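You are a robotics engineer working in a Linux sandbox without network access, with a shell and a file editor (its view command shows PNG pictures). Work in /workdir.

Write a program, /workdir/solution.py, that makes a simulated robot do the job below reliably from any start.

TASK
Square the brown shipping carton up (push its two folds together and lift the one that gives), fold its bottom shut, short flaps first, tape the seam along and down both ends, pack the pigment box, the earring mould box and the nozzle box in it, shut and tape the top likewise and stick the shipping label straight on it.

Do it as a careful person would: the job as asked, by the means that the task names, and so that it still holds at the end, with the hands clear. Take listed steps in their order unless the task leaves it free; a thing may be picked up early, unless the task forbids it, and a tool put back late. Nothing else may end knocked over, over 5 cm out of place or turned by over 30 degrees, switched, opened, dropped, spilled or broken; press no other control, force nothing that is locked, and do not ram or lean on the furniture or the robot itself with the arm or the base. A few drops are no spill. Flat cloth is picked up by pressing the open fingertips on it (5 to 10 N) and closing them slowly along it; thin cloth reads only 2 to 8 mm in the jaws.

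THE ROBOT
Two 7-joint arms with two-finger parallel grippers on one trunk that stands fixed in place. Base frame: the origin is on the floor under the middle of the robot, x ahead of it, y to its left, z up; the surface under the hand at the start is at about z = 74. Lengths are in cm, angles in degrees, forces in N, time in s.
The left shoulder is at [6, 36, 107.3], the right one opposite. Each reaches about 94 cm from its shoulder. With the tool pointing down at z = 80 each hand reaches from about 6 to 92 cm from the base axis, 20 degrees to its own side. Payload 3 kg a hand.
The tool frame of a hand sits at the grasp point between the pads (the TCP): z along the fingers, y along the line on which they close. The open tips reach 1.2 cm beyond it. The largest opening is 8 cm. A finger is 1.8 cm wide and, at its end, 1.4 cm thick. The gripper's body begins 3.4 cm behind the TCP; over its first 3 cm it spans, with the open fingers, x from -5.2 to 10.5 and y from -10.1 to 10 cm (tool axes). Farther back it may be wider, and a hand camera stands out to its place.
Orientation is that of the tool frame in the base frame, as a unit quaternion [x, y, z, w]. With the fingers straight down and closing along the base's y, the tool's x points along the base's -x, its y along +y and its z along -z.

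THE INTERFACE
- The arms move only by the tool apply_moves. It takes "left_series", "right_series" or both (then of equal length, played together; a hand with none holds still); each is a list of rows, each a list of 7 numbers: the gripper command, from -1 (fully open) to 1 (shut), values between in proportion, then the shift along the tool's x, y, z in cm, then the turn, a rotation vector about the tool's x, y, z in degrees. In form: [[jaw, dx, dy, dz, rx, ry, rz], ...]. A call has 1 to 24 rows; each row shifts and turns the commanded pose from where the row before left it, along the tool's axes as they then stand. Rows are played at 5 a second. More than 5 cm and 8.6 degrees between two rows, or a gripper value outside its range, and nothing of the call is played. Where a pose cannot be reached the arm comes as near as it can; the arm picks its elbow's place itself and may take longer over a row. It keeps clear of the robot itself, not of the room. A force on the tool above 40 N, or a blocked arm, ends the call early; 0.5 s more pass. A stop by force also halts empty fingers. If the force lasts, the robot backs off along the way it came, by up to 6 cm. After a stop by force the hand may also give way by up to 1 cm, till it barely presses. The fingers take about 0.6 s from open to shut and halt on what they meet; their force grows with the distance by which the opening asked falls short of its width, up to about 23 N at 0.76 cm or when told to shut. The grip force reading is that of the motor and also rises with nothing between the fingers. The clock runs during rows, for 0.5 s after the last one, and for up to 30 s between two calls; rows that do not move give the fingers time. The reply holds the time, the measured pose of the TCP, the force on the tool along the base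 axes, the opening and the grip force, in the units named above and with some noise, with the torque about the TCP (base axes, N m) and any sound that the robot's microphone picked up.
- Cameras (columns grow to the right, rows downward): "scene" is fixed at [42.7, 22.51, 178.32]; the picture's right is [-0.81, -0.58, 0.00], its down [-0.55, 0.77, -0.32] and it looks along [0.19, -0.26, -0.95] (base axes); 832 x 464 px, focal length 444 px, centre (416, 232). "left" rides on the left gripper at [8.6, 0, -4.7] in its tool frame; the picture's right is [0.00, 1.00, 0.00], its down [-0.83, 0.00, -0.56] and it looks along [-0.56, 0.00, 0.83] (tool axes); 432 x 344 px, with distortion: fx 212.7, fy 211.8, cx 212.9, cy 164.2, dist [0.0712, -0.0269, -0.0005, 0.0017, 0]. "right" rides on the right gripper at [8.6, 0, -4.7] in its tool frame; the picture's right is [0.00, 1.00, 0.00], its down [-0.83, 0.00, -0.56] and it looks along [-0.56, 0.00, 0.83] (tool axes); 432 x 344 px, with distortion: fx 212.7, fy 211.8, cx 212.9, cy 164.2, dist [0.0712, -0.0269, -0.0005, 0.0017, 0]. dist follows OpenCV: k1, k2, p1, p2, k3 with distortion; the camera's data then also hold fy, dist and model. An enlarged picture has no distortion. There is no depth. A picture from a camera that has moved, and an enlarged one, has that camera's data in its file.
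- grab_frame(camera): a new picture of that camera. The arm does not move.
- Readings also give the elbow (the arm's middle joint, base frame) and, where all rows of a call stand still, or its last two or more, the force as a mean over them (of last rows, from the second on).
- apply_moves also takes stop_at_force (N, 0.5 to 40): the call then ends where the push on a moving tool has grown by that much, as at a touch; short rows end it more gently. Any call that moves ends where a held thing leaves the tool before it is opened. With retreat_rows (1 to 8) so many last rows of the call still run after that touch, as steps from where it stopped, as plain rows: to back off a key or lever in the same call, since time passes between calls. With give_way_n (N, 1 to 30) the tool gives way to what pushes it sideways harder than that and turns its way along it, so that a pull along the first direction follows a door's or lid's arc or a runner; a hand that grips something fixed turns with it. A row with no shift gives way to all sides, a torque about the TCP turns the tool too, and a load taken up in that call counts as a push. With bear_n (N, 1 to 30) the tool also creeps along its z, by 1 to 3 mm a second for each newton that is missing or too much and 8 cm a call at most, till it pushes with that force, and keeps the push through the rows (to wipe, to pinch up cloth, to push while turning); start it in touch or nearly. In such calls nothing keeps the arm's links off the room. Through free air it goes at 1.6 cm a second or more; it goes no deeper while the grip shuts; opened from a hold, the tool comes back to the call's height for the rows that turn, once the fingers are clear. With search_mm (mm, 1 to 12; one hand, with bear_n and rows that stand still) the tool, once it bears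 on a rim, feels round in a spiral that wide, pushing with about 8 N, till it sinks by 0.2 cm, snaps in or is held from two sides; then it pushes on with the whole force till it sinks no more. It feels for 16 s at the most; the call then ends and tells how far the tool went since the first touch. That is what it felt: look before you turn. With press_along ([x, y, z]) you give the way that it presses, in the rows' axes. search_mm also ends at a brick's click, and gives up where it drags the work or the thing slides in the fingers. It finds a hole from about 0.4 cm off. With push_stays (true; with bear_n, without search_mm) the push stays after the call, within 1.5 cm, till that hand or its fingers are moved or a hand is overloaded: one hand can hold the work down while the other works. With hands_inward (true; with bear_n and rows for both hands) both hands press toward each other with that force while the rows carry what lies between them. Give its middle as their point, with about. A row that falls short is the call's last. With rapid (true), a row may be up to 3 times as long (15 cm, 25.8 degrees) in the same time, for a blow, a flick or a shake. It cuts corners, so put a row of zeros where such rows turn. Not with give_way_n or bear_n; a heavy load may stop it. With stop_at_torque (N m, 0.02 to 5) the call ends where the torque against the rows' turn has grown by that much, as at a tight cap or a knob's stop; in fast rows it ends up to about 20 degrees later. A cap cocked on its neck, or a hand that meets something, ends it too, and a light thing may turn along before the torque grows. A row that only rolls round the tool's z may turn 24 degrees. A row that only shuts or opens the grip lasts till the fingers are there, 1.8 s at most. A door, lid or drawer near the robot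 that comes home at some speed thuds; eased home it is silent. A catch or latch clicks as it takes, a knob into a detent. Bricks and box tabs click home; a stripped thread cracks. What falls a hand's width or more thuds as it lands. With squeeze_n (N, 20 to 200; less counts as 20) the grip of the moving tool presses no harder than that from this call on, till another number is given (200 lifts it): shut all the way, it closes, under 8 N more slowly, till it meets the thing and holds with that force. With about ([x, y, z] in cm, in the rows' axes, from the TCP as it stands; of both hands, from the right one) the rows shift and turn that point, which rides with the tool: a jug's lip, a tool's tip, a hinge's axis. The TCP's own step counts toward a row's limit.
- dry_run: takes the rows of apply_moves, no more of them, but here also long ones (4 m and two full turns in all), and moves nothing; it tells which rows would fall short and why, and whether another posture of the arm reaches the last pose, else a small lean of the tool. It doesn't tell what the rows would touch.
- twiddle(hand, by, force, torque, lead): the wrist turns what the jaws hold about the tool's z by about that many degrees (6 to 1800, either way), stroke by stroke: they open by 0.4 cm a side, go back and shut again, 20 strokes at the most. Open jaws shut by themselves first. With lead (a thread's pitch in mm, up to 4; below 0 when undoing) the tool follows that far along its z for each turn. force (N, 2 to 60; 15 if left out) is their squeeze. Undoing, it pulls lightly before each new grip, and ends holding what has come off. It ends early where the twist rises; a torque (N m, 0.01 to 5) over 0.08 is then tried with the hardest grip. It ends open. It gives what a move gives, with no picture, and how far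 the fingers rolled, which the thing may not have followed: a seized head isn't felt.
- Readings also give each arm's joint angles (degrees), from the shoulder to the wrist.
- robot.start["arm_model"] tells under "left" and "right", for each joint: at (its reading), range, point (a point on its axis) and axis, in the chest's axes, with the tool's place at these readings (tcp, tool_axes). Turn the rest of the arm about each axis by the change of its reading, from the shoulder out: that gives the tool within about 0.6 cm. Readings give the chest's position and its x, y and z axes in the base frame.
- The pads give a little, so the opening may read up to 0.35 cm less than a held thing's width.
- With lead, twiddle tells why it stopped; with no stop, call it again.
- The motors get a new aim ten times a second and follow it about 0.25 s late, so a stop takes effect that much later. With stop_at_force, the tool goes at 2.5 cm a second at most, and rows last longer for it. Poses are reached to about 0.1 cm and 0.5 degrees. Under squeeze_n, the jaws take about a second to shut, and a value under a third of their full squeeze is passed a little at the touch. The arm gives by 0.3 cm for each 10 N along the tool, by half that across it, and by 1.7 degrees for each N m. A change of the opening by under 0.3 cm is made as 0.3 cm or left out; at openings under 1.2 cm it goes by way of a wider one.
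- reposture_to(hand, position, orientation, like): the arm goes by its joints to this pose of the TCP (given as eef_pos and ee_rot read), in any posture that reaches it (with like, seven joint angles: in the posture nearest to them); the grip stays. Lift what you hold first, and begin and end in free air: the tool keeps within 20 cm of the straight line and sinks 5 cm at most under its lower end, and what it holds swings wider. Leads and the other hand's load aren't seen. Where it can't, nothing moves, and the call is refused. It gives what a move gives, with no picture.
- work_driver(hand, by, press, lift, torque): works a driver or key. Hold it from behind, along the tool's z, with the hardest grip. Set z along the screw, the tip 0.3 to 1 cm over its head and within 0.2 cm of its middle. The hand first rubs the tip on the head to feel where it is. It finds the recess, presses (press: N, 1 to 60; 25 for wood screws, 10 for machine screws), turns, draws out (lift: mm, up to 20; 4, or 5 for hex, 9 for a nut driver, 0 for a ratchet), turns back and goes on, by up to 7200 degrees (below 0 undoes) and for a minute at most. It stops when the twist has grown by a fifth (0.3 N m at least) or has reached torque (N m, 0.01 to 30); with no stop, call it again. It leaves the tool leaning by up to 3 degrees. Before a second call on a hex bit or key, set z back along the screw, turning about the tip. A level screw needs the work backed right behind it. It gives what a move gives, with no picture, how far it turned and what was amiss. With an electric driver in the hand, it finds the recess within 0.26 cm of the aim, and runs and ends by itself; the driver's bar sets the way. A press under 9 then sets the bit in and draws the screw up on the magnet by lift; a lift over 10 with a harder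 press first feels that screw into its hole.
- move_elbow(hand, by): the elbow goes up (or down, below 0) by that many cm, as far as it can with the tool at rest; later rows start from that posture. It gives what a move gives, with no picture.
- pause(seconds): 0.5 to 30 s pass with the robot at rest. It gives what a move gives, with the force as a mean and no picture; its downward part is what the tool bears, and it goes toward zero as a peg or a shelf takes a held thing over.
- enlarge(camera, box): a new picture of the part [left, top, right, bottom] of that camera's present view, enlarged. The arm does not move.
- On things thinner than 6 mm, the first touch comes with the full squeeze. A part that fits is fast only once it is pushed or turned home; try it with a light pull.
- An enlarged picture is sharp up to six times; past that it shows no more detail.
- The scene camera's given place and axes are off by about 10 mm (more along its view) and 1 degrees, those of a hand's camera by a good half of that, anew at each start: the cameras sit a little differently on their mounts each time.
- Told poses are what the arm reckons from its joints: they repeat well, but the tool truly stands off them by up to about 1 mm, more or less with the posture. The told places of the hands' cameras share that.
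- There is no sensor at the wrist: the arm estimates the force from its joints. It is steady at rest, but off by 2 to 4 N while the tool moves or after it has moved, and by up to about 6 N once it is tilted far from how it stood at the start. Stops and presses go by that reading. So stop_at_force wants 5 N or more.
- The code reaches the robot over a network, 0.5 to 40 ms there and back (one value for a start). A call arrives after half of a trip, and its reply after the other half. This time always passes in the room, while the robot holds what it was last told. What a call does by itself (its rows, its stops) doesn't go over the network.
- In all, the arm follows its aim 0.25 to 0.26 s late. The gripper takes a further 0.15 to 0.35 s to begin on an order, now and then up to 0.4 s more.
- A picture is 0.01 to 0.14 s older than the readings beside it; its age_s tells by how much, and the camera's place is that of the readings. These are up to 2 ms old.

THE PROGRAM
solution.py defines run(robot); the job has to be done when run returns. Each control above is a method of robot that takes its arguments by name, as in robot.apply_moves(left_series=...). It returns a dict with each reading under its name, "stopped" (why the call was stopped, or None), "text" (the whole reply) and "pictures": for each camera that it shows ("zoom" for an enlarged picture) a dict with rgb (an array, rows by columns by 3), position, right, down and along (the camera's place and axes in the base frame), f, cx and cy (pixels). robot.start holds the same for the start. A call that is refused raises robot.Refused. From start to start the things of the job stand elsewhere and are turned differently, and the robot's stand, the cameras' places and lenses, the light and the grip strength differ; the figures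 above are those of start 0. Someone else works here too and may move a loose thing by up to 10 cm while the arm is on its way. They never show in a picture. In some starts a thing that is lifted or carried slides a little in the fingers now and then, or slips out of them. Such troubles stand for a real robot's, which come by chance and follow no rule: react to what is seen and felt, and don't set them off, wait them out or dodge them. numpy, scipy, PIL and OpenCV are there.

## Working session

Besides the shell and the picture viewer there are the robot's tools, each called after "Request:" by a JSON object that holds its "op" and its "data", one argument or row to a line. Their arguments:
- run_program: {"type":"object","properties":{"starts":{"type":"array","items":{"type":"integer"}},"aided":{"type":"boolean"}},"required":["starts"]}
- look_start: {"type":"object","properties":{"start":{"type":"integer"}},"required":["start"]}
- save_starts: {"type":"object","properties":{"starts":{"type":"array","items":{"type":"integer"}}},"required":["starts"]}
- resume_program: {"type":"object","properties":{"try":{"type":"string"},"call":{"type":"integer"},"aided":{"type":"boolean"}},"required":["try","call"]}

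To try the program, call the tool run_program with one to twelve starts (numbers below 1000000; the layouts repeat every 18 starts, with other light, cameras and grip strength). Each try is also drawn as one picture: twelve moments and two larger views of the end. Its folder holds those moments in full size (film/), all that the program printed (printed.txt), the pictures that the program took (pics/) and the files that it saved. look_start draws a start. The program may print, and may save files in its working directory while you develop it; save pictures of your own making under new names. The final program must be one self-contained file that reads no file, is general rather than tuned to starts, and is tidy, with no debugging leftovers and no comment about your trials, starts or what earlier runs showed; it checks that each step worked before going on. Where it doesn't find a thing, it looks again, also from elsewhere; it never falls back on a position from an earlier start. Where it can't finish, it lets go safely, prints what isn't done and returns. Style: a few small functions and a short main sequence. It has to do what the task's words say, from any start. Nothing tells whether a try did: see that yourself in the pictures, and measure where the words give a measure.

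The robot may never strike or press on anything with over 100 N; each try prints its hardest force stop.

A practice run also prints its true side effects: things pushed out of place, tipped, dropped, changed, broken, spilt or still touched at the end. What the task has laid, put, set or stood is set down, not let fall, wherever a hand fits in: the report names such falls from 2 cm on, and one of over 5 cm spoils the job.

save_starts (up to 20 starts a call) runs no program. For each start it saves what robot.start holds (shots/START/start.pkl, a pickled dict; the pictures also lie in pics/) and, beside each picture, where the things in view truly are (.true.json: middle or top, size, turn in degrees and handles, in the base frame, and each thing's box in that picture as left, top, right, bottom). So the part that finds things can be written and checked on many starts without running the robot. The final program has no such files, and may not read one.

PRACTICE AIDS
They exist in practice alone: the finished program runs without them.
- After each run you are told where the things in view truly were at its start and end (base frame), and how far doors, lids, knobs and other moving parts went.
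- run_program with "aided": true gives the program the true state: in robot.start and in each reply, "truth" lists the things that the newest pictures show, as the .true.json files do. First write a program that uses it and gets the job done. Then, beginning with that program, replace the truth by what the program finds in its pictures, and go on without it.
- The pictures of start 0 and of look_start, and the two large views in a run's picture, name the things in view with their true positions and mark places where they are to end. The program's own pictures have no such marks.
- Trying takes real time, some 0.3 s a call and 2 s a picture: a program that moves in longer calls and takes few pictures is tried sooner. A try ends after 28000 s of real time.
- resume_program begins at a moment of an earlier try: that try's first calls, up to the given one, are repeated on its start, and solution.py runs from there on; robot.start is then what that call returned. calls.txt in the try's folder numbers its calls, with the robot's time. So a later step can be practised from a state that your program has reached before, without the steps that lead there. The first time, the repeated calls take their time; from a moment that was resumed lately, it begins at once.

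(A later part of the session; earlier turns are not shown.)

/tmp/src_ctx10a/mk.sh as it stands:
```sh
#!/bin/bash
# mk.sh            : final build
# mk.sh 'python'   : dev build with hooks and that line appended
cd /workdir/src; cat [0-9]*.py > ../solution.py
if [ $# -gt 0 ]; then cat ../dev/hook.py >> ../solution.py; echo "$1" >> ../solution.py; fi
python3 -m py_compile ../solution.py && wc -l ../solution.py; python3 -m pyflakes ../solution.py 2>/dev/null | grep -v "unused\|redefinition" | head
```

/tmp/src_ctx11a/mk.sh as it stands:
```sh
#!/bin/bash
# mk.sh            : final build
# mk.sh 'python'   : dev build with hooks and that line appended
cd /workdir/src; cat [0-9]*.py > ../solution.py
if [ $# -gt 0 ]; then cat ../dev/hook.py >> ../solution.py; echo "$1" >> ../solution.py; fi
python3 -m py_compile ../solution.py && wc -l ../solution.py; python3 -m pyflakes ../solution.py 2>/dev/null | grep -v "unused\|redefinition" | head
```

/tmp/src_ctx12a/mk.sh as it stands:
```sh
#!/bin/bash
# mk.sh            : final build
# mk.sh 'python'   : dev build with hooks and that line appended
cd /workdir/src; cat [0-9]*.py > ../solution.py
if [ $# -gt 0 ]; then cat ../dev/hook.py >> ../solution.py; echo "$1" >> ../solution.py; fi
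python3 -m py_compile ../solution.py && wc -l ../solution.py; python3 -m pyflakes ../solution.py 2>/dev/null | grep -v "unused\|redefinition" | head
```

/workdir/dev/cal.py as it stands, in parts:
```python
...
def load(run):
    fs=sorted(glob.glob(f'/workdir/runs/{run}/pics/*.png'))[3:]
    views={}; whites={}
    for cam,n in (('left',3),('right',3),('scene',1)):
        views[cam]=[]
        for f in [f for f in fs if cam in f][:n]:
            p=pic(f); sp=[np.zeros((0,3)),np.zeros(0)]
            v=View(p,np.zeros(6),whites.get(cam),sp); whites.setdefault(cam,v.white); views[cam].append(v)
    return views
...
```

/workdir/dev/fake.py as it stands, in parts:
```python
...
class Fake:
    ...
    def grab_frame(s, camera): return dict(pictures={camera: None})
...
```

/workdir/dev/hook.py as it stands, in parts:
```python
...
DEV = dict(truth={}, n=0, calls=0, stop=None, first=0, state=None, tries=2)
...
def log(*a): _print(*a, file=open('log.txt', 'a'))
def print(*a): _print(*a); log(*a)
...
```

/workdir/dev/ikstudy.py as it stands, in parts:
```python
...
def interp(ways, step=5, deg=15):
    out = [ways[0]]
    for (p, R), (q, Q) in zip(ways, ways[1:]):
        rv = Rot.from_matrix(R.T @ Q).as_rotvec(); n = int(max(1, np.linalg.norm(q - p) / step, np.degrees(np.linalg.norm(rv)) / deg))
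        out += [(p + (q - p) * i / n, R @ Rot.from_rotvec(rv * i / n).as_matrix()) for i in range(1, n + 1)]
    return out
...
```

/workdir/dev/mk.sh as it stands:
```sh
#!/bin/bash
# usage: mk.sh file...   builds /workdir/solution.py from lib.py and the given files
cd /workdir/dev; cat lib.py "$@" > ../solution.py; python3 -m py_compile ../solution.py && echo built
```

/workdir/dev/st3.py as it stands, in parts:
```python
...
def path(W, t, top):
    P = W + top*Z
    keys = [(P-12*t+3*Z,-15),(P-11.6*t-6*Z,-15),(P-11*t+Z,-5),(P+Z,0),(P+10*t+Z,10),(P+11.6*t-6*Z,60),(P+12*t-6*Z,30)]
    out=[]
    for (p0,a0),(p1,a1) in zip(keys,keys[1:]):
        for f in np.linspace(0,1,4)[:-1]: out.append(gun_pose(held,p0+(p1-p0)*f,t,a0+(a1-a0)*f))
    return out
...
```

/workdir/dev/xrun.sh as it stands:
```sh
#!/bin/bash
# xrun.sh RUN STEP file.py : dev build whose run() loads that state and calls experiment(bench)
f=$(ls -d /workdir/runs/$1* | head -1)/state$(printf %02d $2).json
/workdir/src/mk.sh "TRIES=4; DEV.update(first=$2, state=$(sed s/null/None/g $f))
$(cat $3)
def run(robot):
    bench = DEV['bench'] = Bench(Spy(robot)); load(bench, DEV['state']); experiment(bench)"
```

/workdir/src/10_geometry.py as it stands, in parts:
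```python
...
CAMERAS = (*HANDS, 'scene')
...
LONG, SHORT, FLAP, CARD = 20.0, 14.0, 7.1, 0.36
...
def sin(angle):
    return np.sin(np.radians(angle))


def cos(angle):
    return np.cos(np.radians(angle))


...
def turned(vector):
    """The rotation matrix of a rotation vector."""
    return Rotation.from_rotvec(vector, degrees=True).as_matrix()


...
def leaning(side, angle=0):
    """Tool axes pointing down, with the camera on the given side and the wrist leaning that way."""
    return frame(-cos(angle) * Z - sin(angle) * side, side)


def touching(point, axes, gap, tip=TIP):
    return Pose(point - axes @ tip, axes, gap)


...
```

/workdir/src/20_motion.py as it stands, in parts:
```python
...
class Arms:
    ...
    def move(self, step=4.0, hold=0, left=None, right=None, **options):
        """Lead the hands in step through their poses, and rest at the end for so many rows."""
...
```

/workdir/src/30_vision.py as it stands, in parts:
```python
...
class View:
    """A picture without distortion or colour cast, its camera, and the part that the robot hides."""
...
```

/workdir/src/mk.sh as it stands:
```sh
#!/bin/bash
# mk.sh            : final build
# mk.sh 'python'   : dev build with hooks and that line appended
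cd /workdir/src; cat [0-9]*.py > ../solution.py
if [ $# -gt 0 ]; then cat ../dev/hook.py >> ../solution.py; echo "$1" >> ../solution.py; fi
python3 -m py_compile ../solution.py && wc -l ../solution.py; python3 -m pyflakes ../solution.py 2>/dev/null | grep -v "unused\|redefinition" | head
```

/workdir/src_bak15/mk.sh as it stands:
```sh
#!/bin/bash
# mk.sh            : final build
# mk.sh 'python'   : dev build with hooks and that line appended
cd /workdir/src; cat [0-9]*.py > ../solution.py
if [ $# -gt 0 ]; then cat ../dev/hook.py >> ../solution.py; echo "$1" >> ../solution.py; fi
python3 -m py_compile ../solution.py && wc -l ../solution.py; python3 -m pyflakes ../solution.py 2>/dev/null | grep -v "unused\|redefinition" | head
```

Request:
{"op": "save_starts", "data": {
  "starts": [240,241,242,243,244,245,246,247,248,249,250,251,252,253,254,255,256,257,258,259]
}}

```text
shots/240: start.pkl, pics/000_scene.true.json, pics/000_right.true.json, pics/000_left.true.json
shots/241: start.pkl, pics/000_scene.true.json, pics/000_right.true.json, pics/000_left.true.json
shots/242: start.pkl, pics/000_scene.true.json, pics/000_right.true.json, pics/000_left.true.json
shots/243: start.pkl, pics/000_scene.true.json, pics/000_right.true.json, pics/000_left.true.json
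shots/244: start.pkl, pics/000_scene.true.json, pics/000_right.true.json, pics/000_left.true.json
shots/245: start.pkl, pics/000_scene.true.json, pics/000_right.true.json, pics/000_left.true.json
shots/246: start.pkl, pics/000_scene.true.json, pics/000_right.true.json, pics/000_left.true.json
shots/247: start.pkl, pics/000_scene.true.json, pics/000_right.true.json, pics/000_left.true.json
shots/248: start.pkl, pics/000_scene.true.json, pics/000_right.true.json, pics/000_left.true.json
shots/249: start.pkl, pics/000_scene.true.json, pics/000_right.true.json, pics/000_left.true.json
shots/250: start.pkl, pics/000_scene.true.json, pics/000_right.true.json, pics/000_left.true.json
shots/251: start.pkl, pics/000_scene.true.json, pics/000_right.true.json, pics/000_left.true.json
shots/252: start.pkl, pics/000_scene.true.json, pics/000_right.true.json, pics/000_left.true.json
shots/253: start.pkl, pics/000_scene.true.json, pics/000_right.true.json, pics/000_left.true.json
shots/254: start.pkl, pics/000_scene.true.json, pics/000_right.true.json, pics/000_left.true.json
shots/255: start.pkl, pics/000_scene.true.json, pics/000_right.true.json, pics/000_left.true.json
shots/256: start.pkl, pics/000_scene.true.json, pics/000_right.true.json, pics/000_left.true.json
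shots/257: start.pkl, pics/000_scene.true.json, pics/000_right.true.json, pics/000_left.true.json
shots/258: start.pkl, pics/000_scene.true.json, pics/000_right.true.json, pics/000_left.true.json
shots/259: start.pkl, pics/000_scene.true.json, pics/000_right.true.json, pics/000_left.true.json
```

```bash
cd /workdir && python3 - <<'E'
import sys; sys.path.insert(0,'dev'); from ed import sub
sub('30', '''    """The colour of the lighter grey things, such as the table; without a guess, most pixels must be grey."""
    guess = np.median(pixels, 0) if guess is None else guess
    for _ in range(2):
        grey = pixels[(pixels / guess).min(1) > 0.85 * (pixels / guess).max(1)]
''', '''    """The colour of the lighter grey things, such as the table."""
    for evenness in (0.78, 0.85):
        grey = pixels[(pixels / guess).min(1) > evenness * (pixels / guess).max(1)]
''')
sub('40', "self.whites.get(camera), [*map(np.concatenate, zip(*hidden))])", "self.whites.get(camera, np.full(3, 0.7)),\n                    [*map(np.concatenate, zip(*hidden))])")
E
sed -i 's/whites.get(cam)/whites.get(cam,np.full(3,.7))/' dev/cal.py; python3 dev/cal.py 112_start108 2>/dev/null
cat > dev/ex.py <<'E'
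import sys; sys.path.insert(0,'/workdir/dev'); from cal import *
import pickle,os
for d in sorted(glob.glob('/workdir/shots/[0-9]*'),key=lambda x:int(os.path.basename(x))):
    s=pickle.load(open(d+'/start.pkl','rb')); out=[os.path.basename(d)]
    for cam in CAMERAS:
        v=View(s['pictures'][cam],np.zeros(6),np.full(3,.7),[np.zeros((0,3)),np.zeros(0)])
        g=cv2.cvtColor(s['pictures'][cam]['rgb'].astype(np.uint8),cv2.COLOR_RGB2GRAY).astype(np.float32)
        out.append('%.2f c%.2f n%.1f |'%(v.white.mean(), v.white.min()/v.white.max(), np.median(abs(cv2.Laplacian(g,-1)))))
    print(*out)
E
python3 dev/ex.py > /tmp/ex.txt; for c in 2 6 10; do sort -k$c,$c -n /tmp/ex.txt | sed -n '1,2p;$!{h;d}'; sort -k$c,$c -n /tmp/ex.txt | tail -3; echo; done; for c in 3 7 11; do sort -k$c,$c /tmp/ex.txt | head -2; done
```

```text
[ 58.56  -3.49 -76.76   2.  ]
[ 59.56  -2.49 -76.76   2.  ]
[ 59.45  -1.6  -77.24   0.07  -0.94  -0.29   0.21   0.19  -0.09   0.32   0.06  -0.45  -0.3    0.11  -0.08  -0.19   0.07   0.45  -0.18  -0.94   0.64] 0.9743396226415094
[0.81 0.86 0.89] 227 nan 0 mean 0.02 sd 0.76 [32.19  0.46  0.89]
[0.8  0.84 0.87] 231 nan 0 mean 0.04 sd 0.40 [32.38  0.46  0.8 ]
[0.74 0.79 0.82] 162 nan 0 mean -0.00 sd 0.52 [32.05  0.46  0.89]
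[0.71 0.73 0.74] 194 nan 0 mean 0.40 sd 0.57 [32.29  0.45  0.92]
[0.73 0.75 0.75] 161 nan 0 mean -0.04 sd 0.38 [31.58  0.46  0.82]
[0.71 0.73 0.72] 166 nan 0 mean -0.23 sd 0.29 [31.8   0.46  0.76]
[0.71 0.73 0.73] 184 nan 0 mean 0.01 sd 0.27 [32.94  0.44  0.91]
13 0.44 c0.97 n5.0 | 0.50 c0.93 n3.0 | 0.63 c0.96 n4.0 |
253 0.44 c0.94 n4.0 | 0.69 c0.94 n4.0 | 0.68 c0.92 n5.0 |
240 0.70 c0.89 n4.0 | 0.81 c0.91 n5.0 | 0.68 c0.90 n7.0 |
14 0.72 c0.94 n5.0 | 0.73 c0.88 n4.0 | 0.74 c0.96 n3.0 |
108 0.78 c0.92 n2.0 | 0.81 c0.96 n4.0 | 0.72 c0.96 n4.0 |

13 0.44 c0.97 n5.0 | 0.50 c0.93 n3.0 | 0.63 c0.96 n4.0 |
230 0.50 c0.87 n4.0 | 0.56 c0.74 n2.0 | 0.66 c0.96 n3.0 |
220 0.60 c0.95 n3.0 | 0.85 c0.95 n3.0 | 0.73 c0.92 n4.0 |
221 0.60 c0.97 n3.0 | 0.87 c0.90 n5.0 | 0.67 c0.91 n7.0 |
254 0.67 c0.91 n3.0 | 0.87 c0.95 n5.0 | 0.68 c0.99 n4.0 |

210 0.54 c0.96 n4.0 | 0.62 c0.93 n3.0 | 0.56 c0.99 n3.0 |
211 0.56 c0.96 n6.0 | 0.68 c0.96 n3.0 | 0.56 c0.95 n4.0 |
217 0.58 c0.93 n4.0 | 0.68 c0.96 n5.0 | 0.75 c0.93 n3.0 |
219 0.61 c0.97 n3.0 | 0.78 c0.93 n3.0 | 0.77 c0.95 n4.0 |
242 0.62 c0.92 n4.0 | 0.66 c0.87 n5.0 | 0.78 c0.88 n4.0 |

252 0.68 c0.85 n4.0 | 0.76 c0.95 n5.0 | 0.68 c0.93 n4.0 |
206 0.63 c0.86 n3.0 | 0.71 c0.87 n2.0 | 0.63 c0.95 n3.0 |
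230 0.50 c0.87 n4.0 | 0.56 c0.74 n2.0 | 0.66 c0.96 n3.0 |
208 0.60 c0.90 n4.0 | 0.71 c0.85 n4.0 | 0.66 c0.96 n5.0 |
203 0.64 c0.97 n3.0 | 0.69 c0.94 n3.0 | 0.64 c0.88 n6.0 |
236 0.70 c0.97 n5.0 | 0.79 c0.95 n4.0 | 0.66 c0.88 n7.0 |
```

```bash
cd /workdir && sed -n '/== 14/,/== 19/p' runs/112_start109/log.txt | cut -c1-170; awk '$1>=489 && $1<=542' runs/112_start109/joints.txt | grep -v "rise\|repost" | cut -c1-100; sed -n '979p;990p' solution.py
```

```text
== 14 pack the nozzle box call 385 t 632
  inside nozzle  scene 0.0
  L49 nozzle  q0.72 [57 -7  4] err [ 0.2   0.02 -0.78] 
  L50 nozzle  q1.00 [57 -7  5] err [-0.05  0.1  -0.04] 
Trying to pack the nozzle box: the nozzle box is not in the fingers
  L51 carton q0.88 [ 36  -4   7  90 -58  -1 -50  -3] err [0.17 0.16 0.32] BTF=-54 FTF=-53
  inside nozzle  scene 0.0
  L52 nozzle  q0.89 [ 61 -15   3] err [ 0.3  -0.09 -2.52] 
  L53 nozzle  q0.99 [ 61 -15   6] err [-0.07  0.04  0.22] 
  L54 carton q0.98 [ 36  -4   7  91 -51  -1 -51  -3] err [0.24 0.05 0.26] BTF=-54 FTF=-53
   . 425 lower_into:1302 r[ 0  0 10]
  inside nozzle  right 38.3
  L55 carton q0.89 [ 36  -4   7  90 -58  -1 -51  -3] err [0.15 0.17 0.37] BTF=-54 FTF=-53
== 15 bring the carton back call 435 t 718
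  L56 carton q0.91 [ 36  -4   8  90 -54  -1 -51   0] err [0.17 0.06 0.68] BTF=-54 FTF=-53
  L57 carton q0.90 [ 45 -24  18  90 -58   1 -51   3] err [-0.    0.12 -0.28] BTF=-54 FTF=-53
== 16 fold the far top flap call 453 t 747
  L58 carton q0.93 [ 45 -24  18  90 -55   1 -52   4] err [-0.08 -0.03 -0.46] BTF=-54 FTF=-53
   . 460 fold_short_flap:951 r[1 0 6]
   . 461 fold_short_flap:952 r[-1  1  5]
     roller flap [[1. 1. 1. 1. 1. 1. 1. 1. 1. 1. 1.]]
  L59 carton q0.94 [ 45 -24  18  90 -58  65 -51   2] err [ 0.01  0.07 -0.29] BTF=-54 FTF=-53 RTF=64
== 17 fold the near top flap call 471 t 777
  L60 carton q0.84 [ 45 -24  18  90 -10  48 -53   0] err [-0.02 -0.12 -0.38] BTF=-54 FTF=-53 RTF=64
   . 478 fold_short_flap:951 r[-1  0  8]
   . 479 fold_short_flap:952 r[0 1 6]
     roller flap [[1. 1. 1. 1. 1. 1. 1. 1. 1. 1. 1.]]
  L61 carton q0.96 [ 45 -24  18  90 -56  49 -51  65] err [ 0.04  0.12 -0.33] BTF=-54 FTF=-53 LTF=64 RTF=64
== 18 fold the long top flaps call 489 t 807
  L62 carton q0.92 [ 45 -24  18  89 -53  51 -52  69] err [ 0.08  0.23 -0.35] BTF=-54 FTF=-53 LTF=64 RTF=64
   . 496 fold_long_flaps:988 l[-1  2  6]
   . 497 push:979 l[-2  3  6] r[-2 -6 13]
   . 498 fold_long_flaps:990 r[0 2 6] stopped in row 13 (right hand): the force on the tool passed its limit at 40 N (the readings are from after the stop); the commanded
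Trying to fold the long top flaps: a move was stopped: stopped in row 13 (right hand): the force on the tool passed its limit at 40 N (the readings are from after the sto
  L63 carton q0.95 [ 45 -24  17  90  48  70 -52  75] err [0.17 0.06 0.18] BTF=45 FTF=-53 LTF=86 RTF=86
  L64 carton q0.88 [ 45 -24  17  89  46  72 -53  76] err [0.2  0.04 0.  ] BTF=45 FTF=-53 LTF=86 RTF=86
   . 518 fold_long_flaps:988 l[-1  1  6]
   . 519 push:979 l[-1  1  5] r[-1  2  5] stopped in row 7 (right hand): the force on the tool passed its limit at 40 N (the readings are from after the stop); the comman
Trying to fold the long top flaps: a move was stopped: stopped in row 7 (right hand): the force on the tool passed its limit at 40 N (the readings are from after the stop
  L65 carton q0.96 [ 45 -24  17  90  49  76 -52  77] err [0.19 0.02 0.04] BTF=46 FTF=-53 LTF=86 RTF=86
  L66 carton q0.87 [ 45 -24  17  89  47  74 -53  77] err [ 0.23  0.03 -0.05] BTF=46 FTF=-53 LTF=86 RTF=86
   . 538 fold_long_flaps:988 l[-2  3  5]
   . 539 push:979 r[-4 -3 18]
   . 540 fold_long_flaps:990 l[-2 15 14] r[ 1 -7 18]
   . 541 push:979 l[-6  6 11] r[ 1 -6 18]
  L67 carton q0.92 [ 46 -24  15  90  53  79  50  80] err [ 0.16 -0.02  0.08] BTF=50 FTF=50 LTF=87 RTF=87
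== 19 tape the top call 551 t 911
490 travel:286 30 20 24 116 -3 24 -17 | 73 -10 -87 132 21 68 -131 |
494 fold_long_flaps:985 30 20 24 116 -3 24 -17 | 106 -28 -118 140 7 43 -124 |
495 fold_long_flaps:987 33 27 21 117 -7 16 -14 | 106 -28 -118 140 7 43 -124 |
496 fold_long_flaps:988 36 34 17 115 -9 10 -13 | 106 -28 -118 140 7 43 -124 |
497 push:979 36 34 17 116 -9 10 -13 | 107 -24 -108 148 16 35 -121 |
498 fold_long_flaps:990 4 32 50 132 54 1 -101 | 106 -24 -107 148 16 35 -121 |
499 back_off:1446 1 28 51 134 54 4 -101 | 101 -22 -103 147 16 39 -122 |
503 travel:286 -31 -45 0 157 0 68 -31 | -31 -46 0 157 0 68 -31 |
506 travel:286 13 -10 22 122 17 60 -62 | -1 -23 -18 131 5 75 -111 |
512 travel:286 31 20 24 116 -2 24 -18 | 55 -22 -61 137 14 66 -115 |
516 fold_long_flaps:985 31 20 24 115 -2 24 -18 | 97 -15 -100 145 25 46 -129 |
517 fold_long_flaps:987 33 27 21 116 -5 16 -16 | 97 -15 -100 145 25 46 -128 |
518 fold_long_flaps:988 36 34 18 115 -8 11 -15 | 97 -15 -100 145 25 46 -128 |
519 push:979 36 34 18 115 -8 11 -15 | 110 -21 -110 147 22 37 -126 |
520 back_off:1446 34 31 19 117 -7 12 -15 | 105 -19 -106 147 23 40 -126 |
523 travel:286 -19 -46 -10 157 -8 68 -24 | -31 -46 0 157 0 68 -31 |
526 travel:286 14 -10 22 122 17 61 -62 | -1 -23 -18 131 5 75 -111 |
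532 travel:286 30 20 24 115 -2 24 -18 | 56 -23 -62 137 13 66 -115 |
536 fold_long_flaps:985 30 20 24 115 -2 24 -18 | 98 -13 -101 145 27 46 -129 |
537 fold_long_flaps:987 33 27 21 116 -6 16 -16 | 98 -13 -101 145 27 46 -129 |
538 fold_long_flaps:988 36 34 18 115 -8 10 -15 | 98 -13 -101 145 27 46 -129 |
539 push:979 36 34 18 115 -8 10 -15 | 110 -21 -110 148 22 36 -125 |
540 fold_long_flaps:990 7 32 47 129 51 0 -98 | 110 -21 -110 147 21 36 -125 |
541 push:979 27 37 30 112 36 9 -78 | 110 -21 -110 147 21 36 -125 |
        arms.move(1.4, **{hand: [pusher(hand, angle, np.interp(angle, [60, 90], [-0.2, -0.6])) for angle in angles]})
    arms.move(left=[holder(12), *way_in('left')])
```

```bash
cd /workdir && grep -h "push:\|fold_long_flaps" runs/112_start{109,110,111,116}/log.txt runs/101_start1/log.txt runs/106_start1[45]/log.txt | cut -c1-80; cat > dev/y6.py <<'E'
def experiment(bench):
    r = bench.arms.readings
    for k in r:
        if 'elbow' in k or 'force' in k or 'pos' in k or 'torque' in k: log(k, r[k])
    ims = [bench.robot.grab_frame(camera=c)['pictures'][c]['rgb'] for c in CAMERAS]
    cv2.imwrite('all.jpg', np.vstack([np.hstack(ims[:2]), np.pad(ims[2], ((0, 0), (0, 32), (0, 0)))])[..., ::-1])
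    for n, t in DEV['truth'].items(): log(n, t['centre'], t.get('yaw'), t.get('now'))
E
dev/xrun.sh 112_start109 18 dev/y6.py
```

```text
   . 169 fold_long_flaps:988 l[0 0 6]
   . 170 push:979 l[-3  3  5] r[-2 -3 11]
   . 171 fold_long_flaps:990 l[-1 11 10] r[-1 -6 13]
   . 172 push:979 l[-6  6 10] r[ 0 -3 11]
   . 496 fold_long_flaps:988 l[-1  2  6]
   . 497 push:979 l[-2  3  6] r[-2 -6 13]
   . 498 fold_long_flaps:990 r[0 2 6] stopped in row 13 (right hand): the force 
   . 518 fold_long_flaps:988 l[-1  1  6]
   . 519 push:979 l[-1  1  5] r[-1  2  5] stopped in row 7 (right hand): the for
   . 538 fold_long_flaps:988 l[-2  3  5]
   . 539 push:979 r[-4 -3 18]
   . 540 fold_long_flaps:990 l[-2 15 14] r[ 1 -7 18]
   . 541 push:979 l[-6  6 11] r[ 1 -6 18]
   . 150 fold_long_flaps:988 l[2 0 6]
   . 151 push:979 l[0 1 5] r[-1 -4  9]
   . 152 fold_long_flaps:990 l[-1  5  6] r[-1 -4  8]
   . 153 push:979 l[-3  5  8] r[ 0 -4  8]
   . 464 fold_long_flaps:988 l[ 1 -2  6]
   . 465 push:979 l[0 2 5] r[-1 -4  8]
   . 466 fold_long_flaps:990 l[2 7 7] r[-1 -3  9]
   . 467 push:979 l[-5  1  7] r[ 1 -3  8]
   . 149 fold_long_flaps:985 r[-1 -3  4]
   . 150 fold_long_flaps:987 r[-2 -3  5]
   . 151 fold_long_flaps:988 r[-2 -3  4]
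   . 152 push:979 r[ 0 -8 14]
   . 153 fold_long_flaps:990 l[-1 10  7] r[  0 -10  14]
   . 154 push:979 l[-2  3  6] r[ 0 -9 13]
   . 156 fold_long_flaps:993 r[-1 -4  6]
   . 451 fold_long_flaps:985 r[-1 -4  6]
   . 452 fold_long_flaps:987 r[-1 -6  6]
   . 453 fold_long_flaps:988 r[ 0 -6  6]
   . 454 push:979 r[ 0 -8 11]
   . 455 fold_long_flaps:990 l[0 8 7] r[ 0 -9 11]
   . 456 push:979 l[-4  2  7] r[ 2 -9 10]
   . 151 push:979 l[-2  4  4] r[-2 -5  7]
   . 152 fold_long_flaps:990 l[0 9 3] r[-1 -5  7]
   . 153 push:979 l[-3  7  5] r[-1 -4  7]
   . 436 push:979 l[-1  4  4] r[-3 -4  6]
   . 437 fold_long_flaps:990 l[ 1 12  5] r[ 0 -1  8]
   . 438 push:979 l[-2  5  4] r[ 1 -2  7]
   . 166 fold_long_flaps:966 l[-2  0  5]
   . 167 push:957 r[-3 -6 16]
   . 168 fold_long_flaps:968 l[3 9 6] r[ 0 -8 14]
   . 169 push:957 l[-3  3  7] r[ 0 -6 14]
   . 466 fold_long_flaps:966 l[2 0 6]
   . 467 push:957 l[0 2 6] r[ 1 -9 12]
   . 468 fold_long_flaps:968 l[ 3 14 13] r[-1 -8 14]
   . 469 push:957 l[-4  5  8] r[ 0 -6 14]
   . 151 fold_long_flaps:977 l[ 0 -2  6]
   . 152 push:968 l[-1  1  4] r[ 0 -5  7]
   . 153 fold_long_flaps:979 l[3 9 7] r[-1 -5  9]
   . 154 push:968 l[-1  4  8] r[ 1 -4  8]
   . 475 fold_long_flaps:977 l[ 0 -1  5]
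   . 476 push:968 l[0 0 5] r[ 2 -6  7]
   . 477 fold_long_flaps:979 l[ 4 12  9] r[ 0 -6  9]
   . 478 push:968 l[-2  5  9] r[ 1 -5  9]
   . 149 fold_long_flaps:977 l[1 0 5]
   . 150 push:968 r[-1 -7  7]
   . 151 fold_long_flaps:979 l[5 9 5] r[-1 -8  8]
   . 152 push:968 l[0 4 8] r[ 0 -6  7]
   . 489 fold_long_flaps:977 l[1 2 6]
   . 490 push:968 l[1 4 4] r[ 0 -8  6]
   . 491 fold_long_flaps:979 l[ 4 11  7] r[-2 -8  6]
   . 492 push:968 l[-1  5  7] r[-1 -7  6]
1607 ../solution.py
```

Request:
{"op": "resume_program", "data": {
  "try": "112_start109",
  "call": 497,
  "aided": true
}}

```text
start 109: the program crashed; ended at 822 s after 3 calls; force stops 0; side effects: po carton left top is still touched; po carton back top is still touched; po carton right top is still touched; pigment box was let fall 3 cm into its place; picture: runs/116_start109/film.png
truly, at the start (base frame, cm): brown shipping carton middle [35.9, -17.2, 74.2], turned -73.0 degrees; pigment box middle [60.6, -15.7, 75.7], turned -90.0 degrees; brown shipping carton inside top [31.6, -18.5, 81.3], turned -73.0 degrees; earring mould box middle [62.2, -27.9, 75.5], turned -140.0 degrees; nozzle box middle [56.8, -7.1, 75.4], turned -175.0 degrees; shipping label middle [39.1, 32.7, 81.5], turned -78.0 degrees; red tape gun middle [44.1, 11.6, 76.9], turned -4.0 degrees; brown shipping carton back top flap middle [48.3, -27.9, 75.1], turned to 0.0 degrees (shut 90.0, open 0.0); brown shipping carton back wall middle [40.1, -30.5, 75.1], turned to 178.0 degrees (shut 90.0, open 0.0); brown shipping carton back bottom flap middle [31.8, -33.1, 75.1], turned to 0.0 degrees (shut 90.0, open 0.0); brown shipping carton left top flap middle [42.8, -11.8, 74.8], turned to 0.0 degrees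 (shut 90.0, open 0.0); brown shipping carton front top flap middle [44.1, -14.6, 74.2], turned to 0.0 degrees (shut 90.0, open 0.0); label feeder middle [42.6, 33.5, 77.7], turned -78.0 degrees; brown shipping carton left wall middle [35.0, -14.3, 74.8], turned to 2.0 degrees (shut 90.0, open 0.0); leaflet middle [79.0, -15.9, 87.3], turned -91.0 degrees; brown shipping carton front bottom flap middle [27.6, -19.8, 74.2], turned to 0.0 degrees (shut 90.0, open 0.0)
truly, at the end (base frame, cm): brown shipping carton middle [42.8, -16.9, 79.2], turned 18.0 degrees; earring mould box middle [49.8, -21.9, 77.8], turned -162.0 degrees; nozzle box middle [40.9, -24.9, 79.6], turned -162.0 degrees; brown shipping carton back top flap middle [46.2, -27.1, 84.2], turned to 91.0 degrees (shut 90.0, open 0.0); brown shipping carton front top flap middle [42.0, -14.1, 86.4], turned to -53.3 degrees (shut 90.0, open 0.0); brown shipping carton back wall middle [47.3, -30.5, 79.2], turned to 90.1 degrees (shut 90.0, open 0.0); brown shipping carton right top flap middle [51.4, -21.7, 83.3], turned to 100.1 degrees (shut 90.0, open 0.0); brown shipping carton left top flap middle [38.7, -25.7, 83.3], turned to 99.7 degrees (shut 90.0, open 0.0); brown shipping carton left wall middle [35.4, -26.8, 79.2], turned to 89.9 degrees (shut 90.0, open 0.0); red tape gun middle [44.3, 11.7, 76.9], turned -4.0 degrees; leaflet middle [79.0, -15.9, 87.3], turned -91.0 degrees
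truly, parts that move: brown shipping carton back top flap turns from 90 (shut) to 0 (open) degrees: 0 at the start, -95.9 to 91 on the way, 91 at the end; brown shipping carton back wall turns from 90 (shut) to 0 (open) degrees: 178 at the start, 45 to 178 on the way, 90.1 at the end; brown shipping carton back bottom flap turns from 90 (shut) to 0 (open) degrees: 0 at the start, -95.9 to 90.9 on the way, 90 at the end; brown shipping carton left top flap turns from 90 (shut) to 0 (open) degrees: 0 at the start, 0 to 109.3 on the way, 99.7 at the end; brown shipping carton front top flap turns from 90 (shut) to 0 (open) degrees: 0 at the start, -95.6 to 4.4 on the way, -53.3 at the end; brown shipping carton left wall turns from 90 (shut) to 0 (open) degrees: 2 at the start, 2 to 135 on the way, 89.9 at the end; brown shipping carton front bottom flap turns from 90 (shut) to 0 (open) degrees: 0 at the start, -96.4 to 90.3 on the way, 90 at the end; brown shipping carton left bottom flap turns from 90 (shut) to 0 (open) degrees: 0 at the start, 0 to 110.6 on the way, 89.7 at the end
Traceback (most recent call last):
  File "solution.py", line 1607, in run
    bench = DEV['bench'] = Bench(Spy(robot)); load(bench, DEV['state']); experiment(bench)
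                                                                         ~~~~~~~~~~^^^^^^^
  File "solution.py", line 1605, in experiment
    for n, t in DEV['truth'].items(): log(n, t['centre'], t.get('yaw'), t.get('now'))
                                             ~^^^^^^^^^^
KeyError: 'centre'
```

```bash
cd /workdir && head -12 runs/116_start109/log.txt
```

```text
left_eef_pos [43.71, -18.81, 84.78]
left_ft_force [-2.5, 2.7, 6.1]
left_wrist_torque [0.17, 0.0, 0.1]
left_gripper_force 0.0
left_elbow [24.0, 19.51, 129.0]
right_eef_pos [46.37, -27.2, 85.92]
right_ft_force [-2.0, -6.5, 13.0]
right_wrist_torque [-0.14, -0.03, 0.16]
right_gripper_force 18.8
right_elbow [18.22, -48.51, 134.9]
chest position [-0.04, 0.02, 107.32]
carton [42.8, -16.9, 79.2] 18.0 None
```

View /workdir/runs/116_start109/all.jpg

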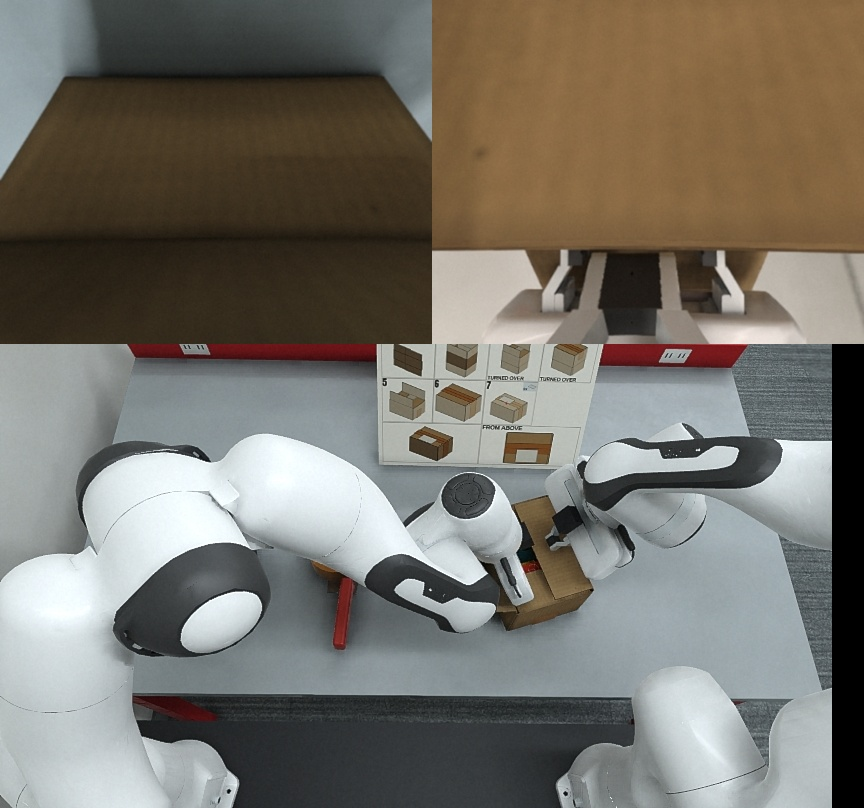

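```bash
cd /workdir && cat > dev/fl.py <<'E'
import sys; sys.path.insert(0,'/workdir/dev'); from cal import *
def pusher(tw, angle, off, radius, lean=35):
    out=Y; axes, normal = leaning(turned(tw*Z)@out, lean), cos(angle)*out+sin(angle)*Z
    point=radius*(cos(angle)*Z-sin(angle)*out)
    return touching(point+(CARD+off+abs(normal@axes)@[0.9,1.2,0])*normal, axes,0)
def edge(a): return np.array([x*X+7.1*(cos(a)*Z-sin(a)*Y) for x in np.linspace(-9.7,9.7,5)])
for tw in (0,-20):
  for rad in (4.3,5.3,6.0,6.5):
    for a,off,fa in ((-60,1.5,-53),(-60,0.7,-53),(-60,-.2,-53),(-40,-.2,-40),(-20,-.2,-20),(0,-.2,0),(20,-.2,20)):
        p=pusher(tw,a,off,rad); l=(edge(fa)-p.at)@p.axes; i=l[:,2].argmin()
        print('%5.1f(x%.0f)'%(l[i,2]+3.4,l[i,0]),end=' ')
    print(tw,rad)
E
python3 dev/fl.py
```

```text
  0.6(x-2)   1.0(x-1)   1.3(x-1)   1.7(x-1)   2.2(x-2)   2.8(x-2)   3.5(x-3) 0 4.3
  1.5(x-2)   1.9(x-2)   2.2(x-1)   2.7(x-1)   3.1(x-1)   3.6(x-2)   4.1(x-2) 0 5.3
  2.2(x-3)   2.5(x-2)   2.9(x-1)   3.4(x-1)   3.8(x-1)   4.2(x-1)   4.5(x-1) 0 6.0
  2.6(x-3)   2.9(x-2)   3.3(x-1)   3.9(x-1)   4.3(x-1)   4.6(x-1)   4.8(x-1) 0 6.5
 -1.3(x0)  -1.0(x1)  -0.6(x2)  -0.2(x2)   0.3(x1)   1.1(x0)   1.9(x-0) -20 4.3
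 -0.5(x0)  -0.1(x1)   0.3(x2)   0.8(x2)   1.3(x1)   1.9(x1)   2.4(x1) -20 5.3
  0.1(x-0)   0.5(x1)   0.9(x1)   1.5(x1)   2.0(x1)   2.5(x1)   2.9(x1) -20 6.0
  0.6(x-0)   0.9(x0)   1.3(x1)   2.0(x1)   2.4(x1)   2.9(x1)   3.1(x2) -20 6.5
```

```bash
cd /workdir && python3 - <<'E'
import sys; sys.path.insert(0,'dev'); from ed import sub
sub('50', "SHORT / 2 * out + 4.3 * (cos(angle) * Z - sin(angle) * out)", "SHORT / 2 * out + np.interp(angle, [-40, 40], [6, 4.3]) * (cos(angle) * Z - sin(angle) * out)")
sub('50', "pusher(hand, first[hand], 1.5), 4", "pusher(hand, first[hand], 1), 4")
sub('50', '''        angles = [*np.arange(first[hand], 90, 10), 90]
        arms.move(1.4, **{hand: [pusher(hand, angle, np.interp(angle, [60, 90], [-0.2, -0.6])) for angle in angles]})
''', '''        arms.move(1.4, **{hand: [pusher(hand, angle, -0.2) for angle in (*np.arange(first[hand], 70, 10), 75)]})
        arms.move(0.3, **{hand: pusher(hand, 90, -0.6)})
''')
sub('30', "for evenness in (0.78, 0.85):", "for evenness in (0.8, 0.85):")
E
src/mk.sh "TRIES=5"
```

```text
1598 ../solution.py
```

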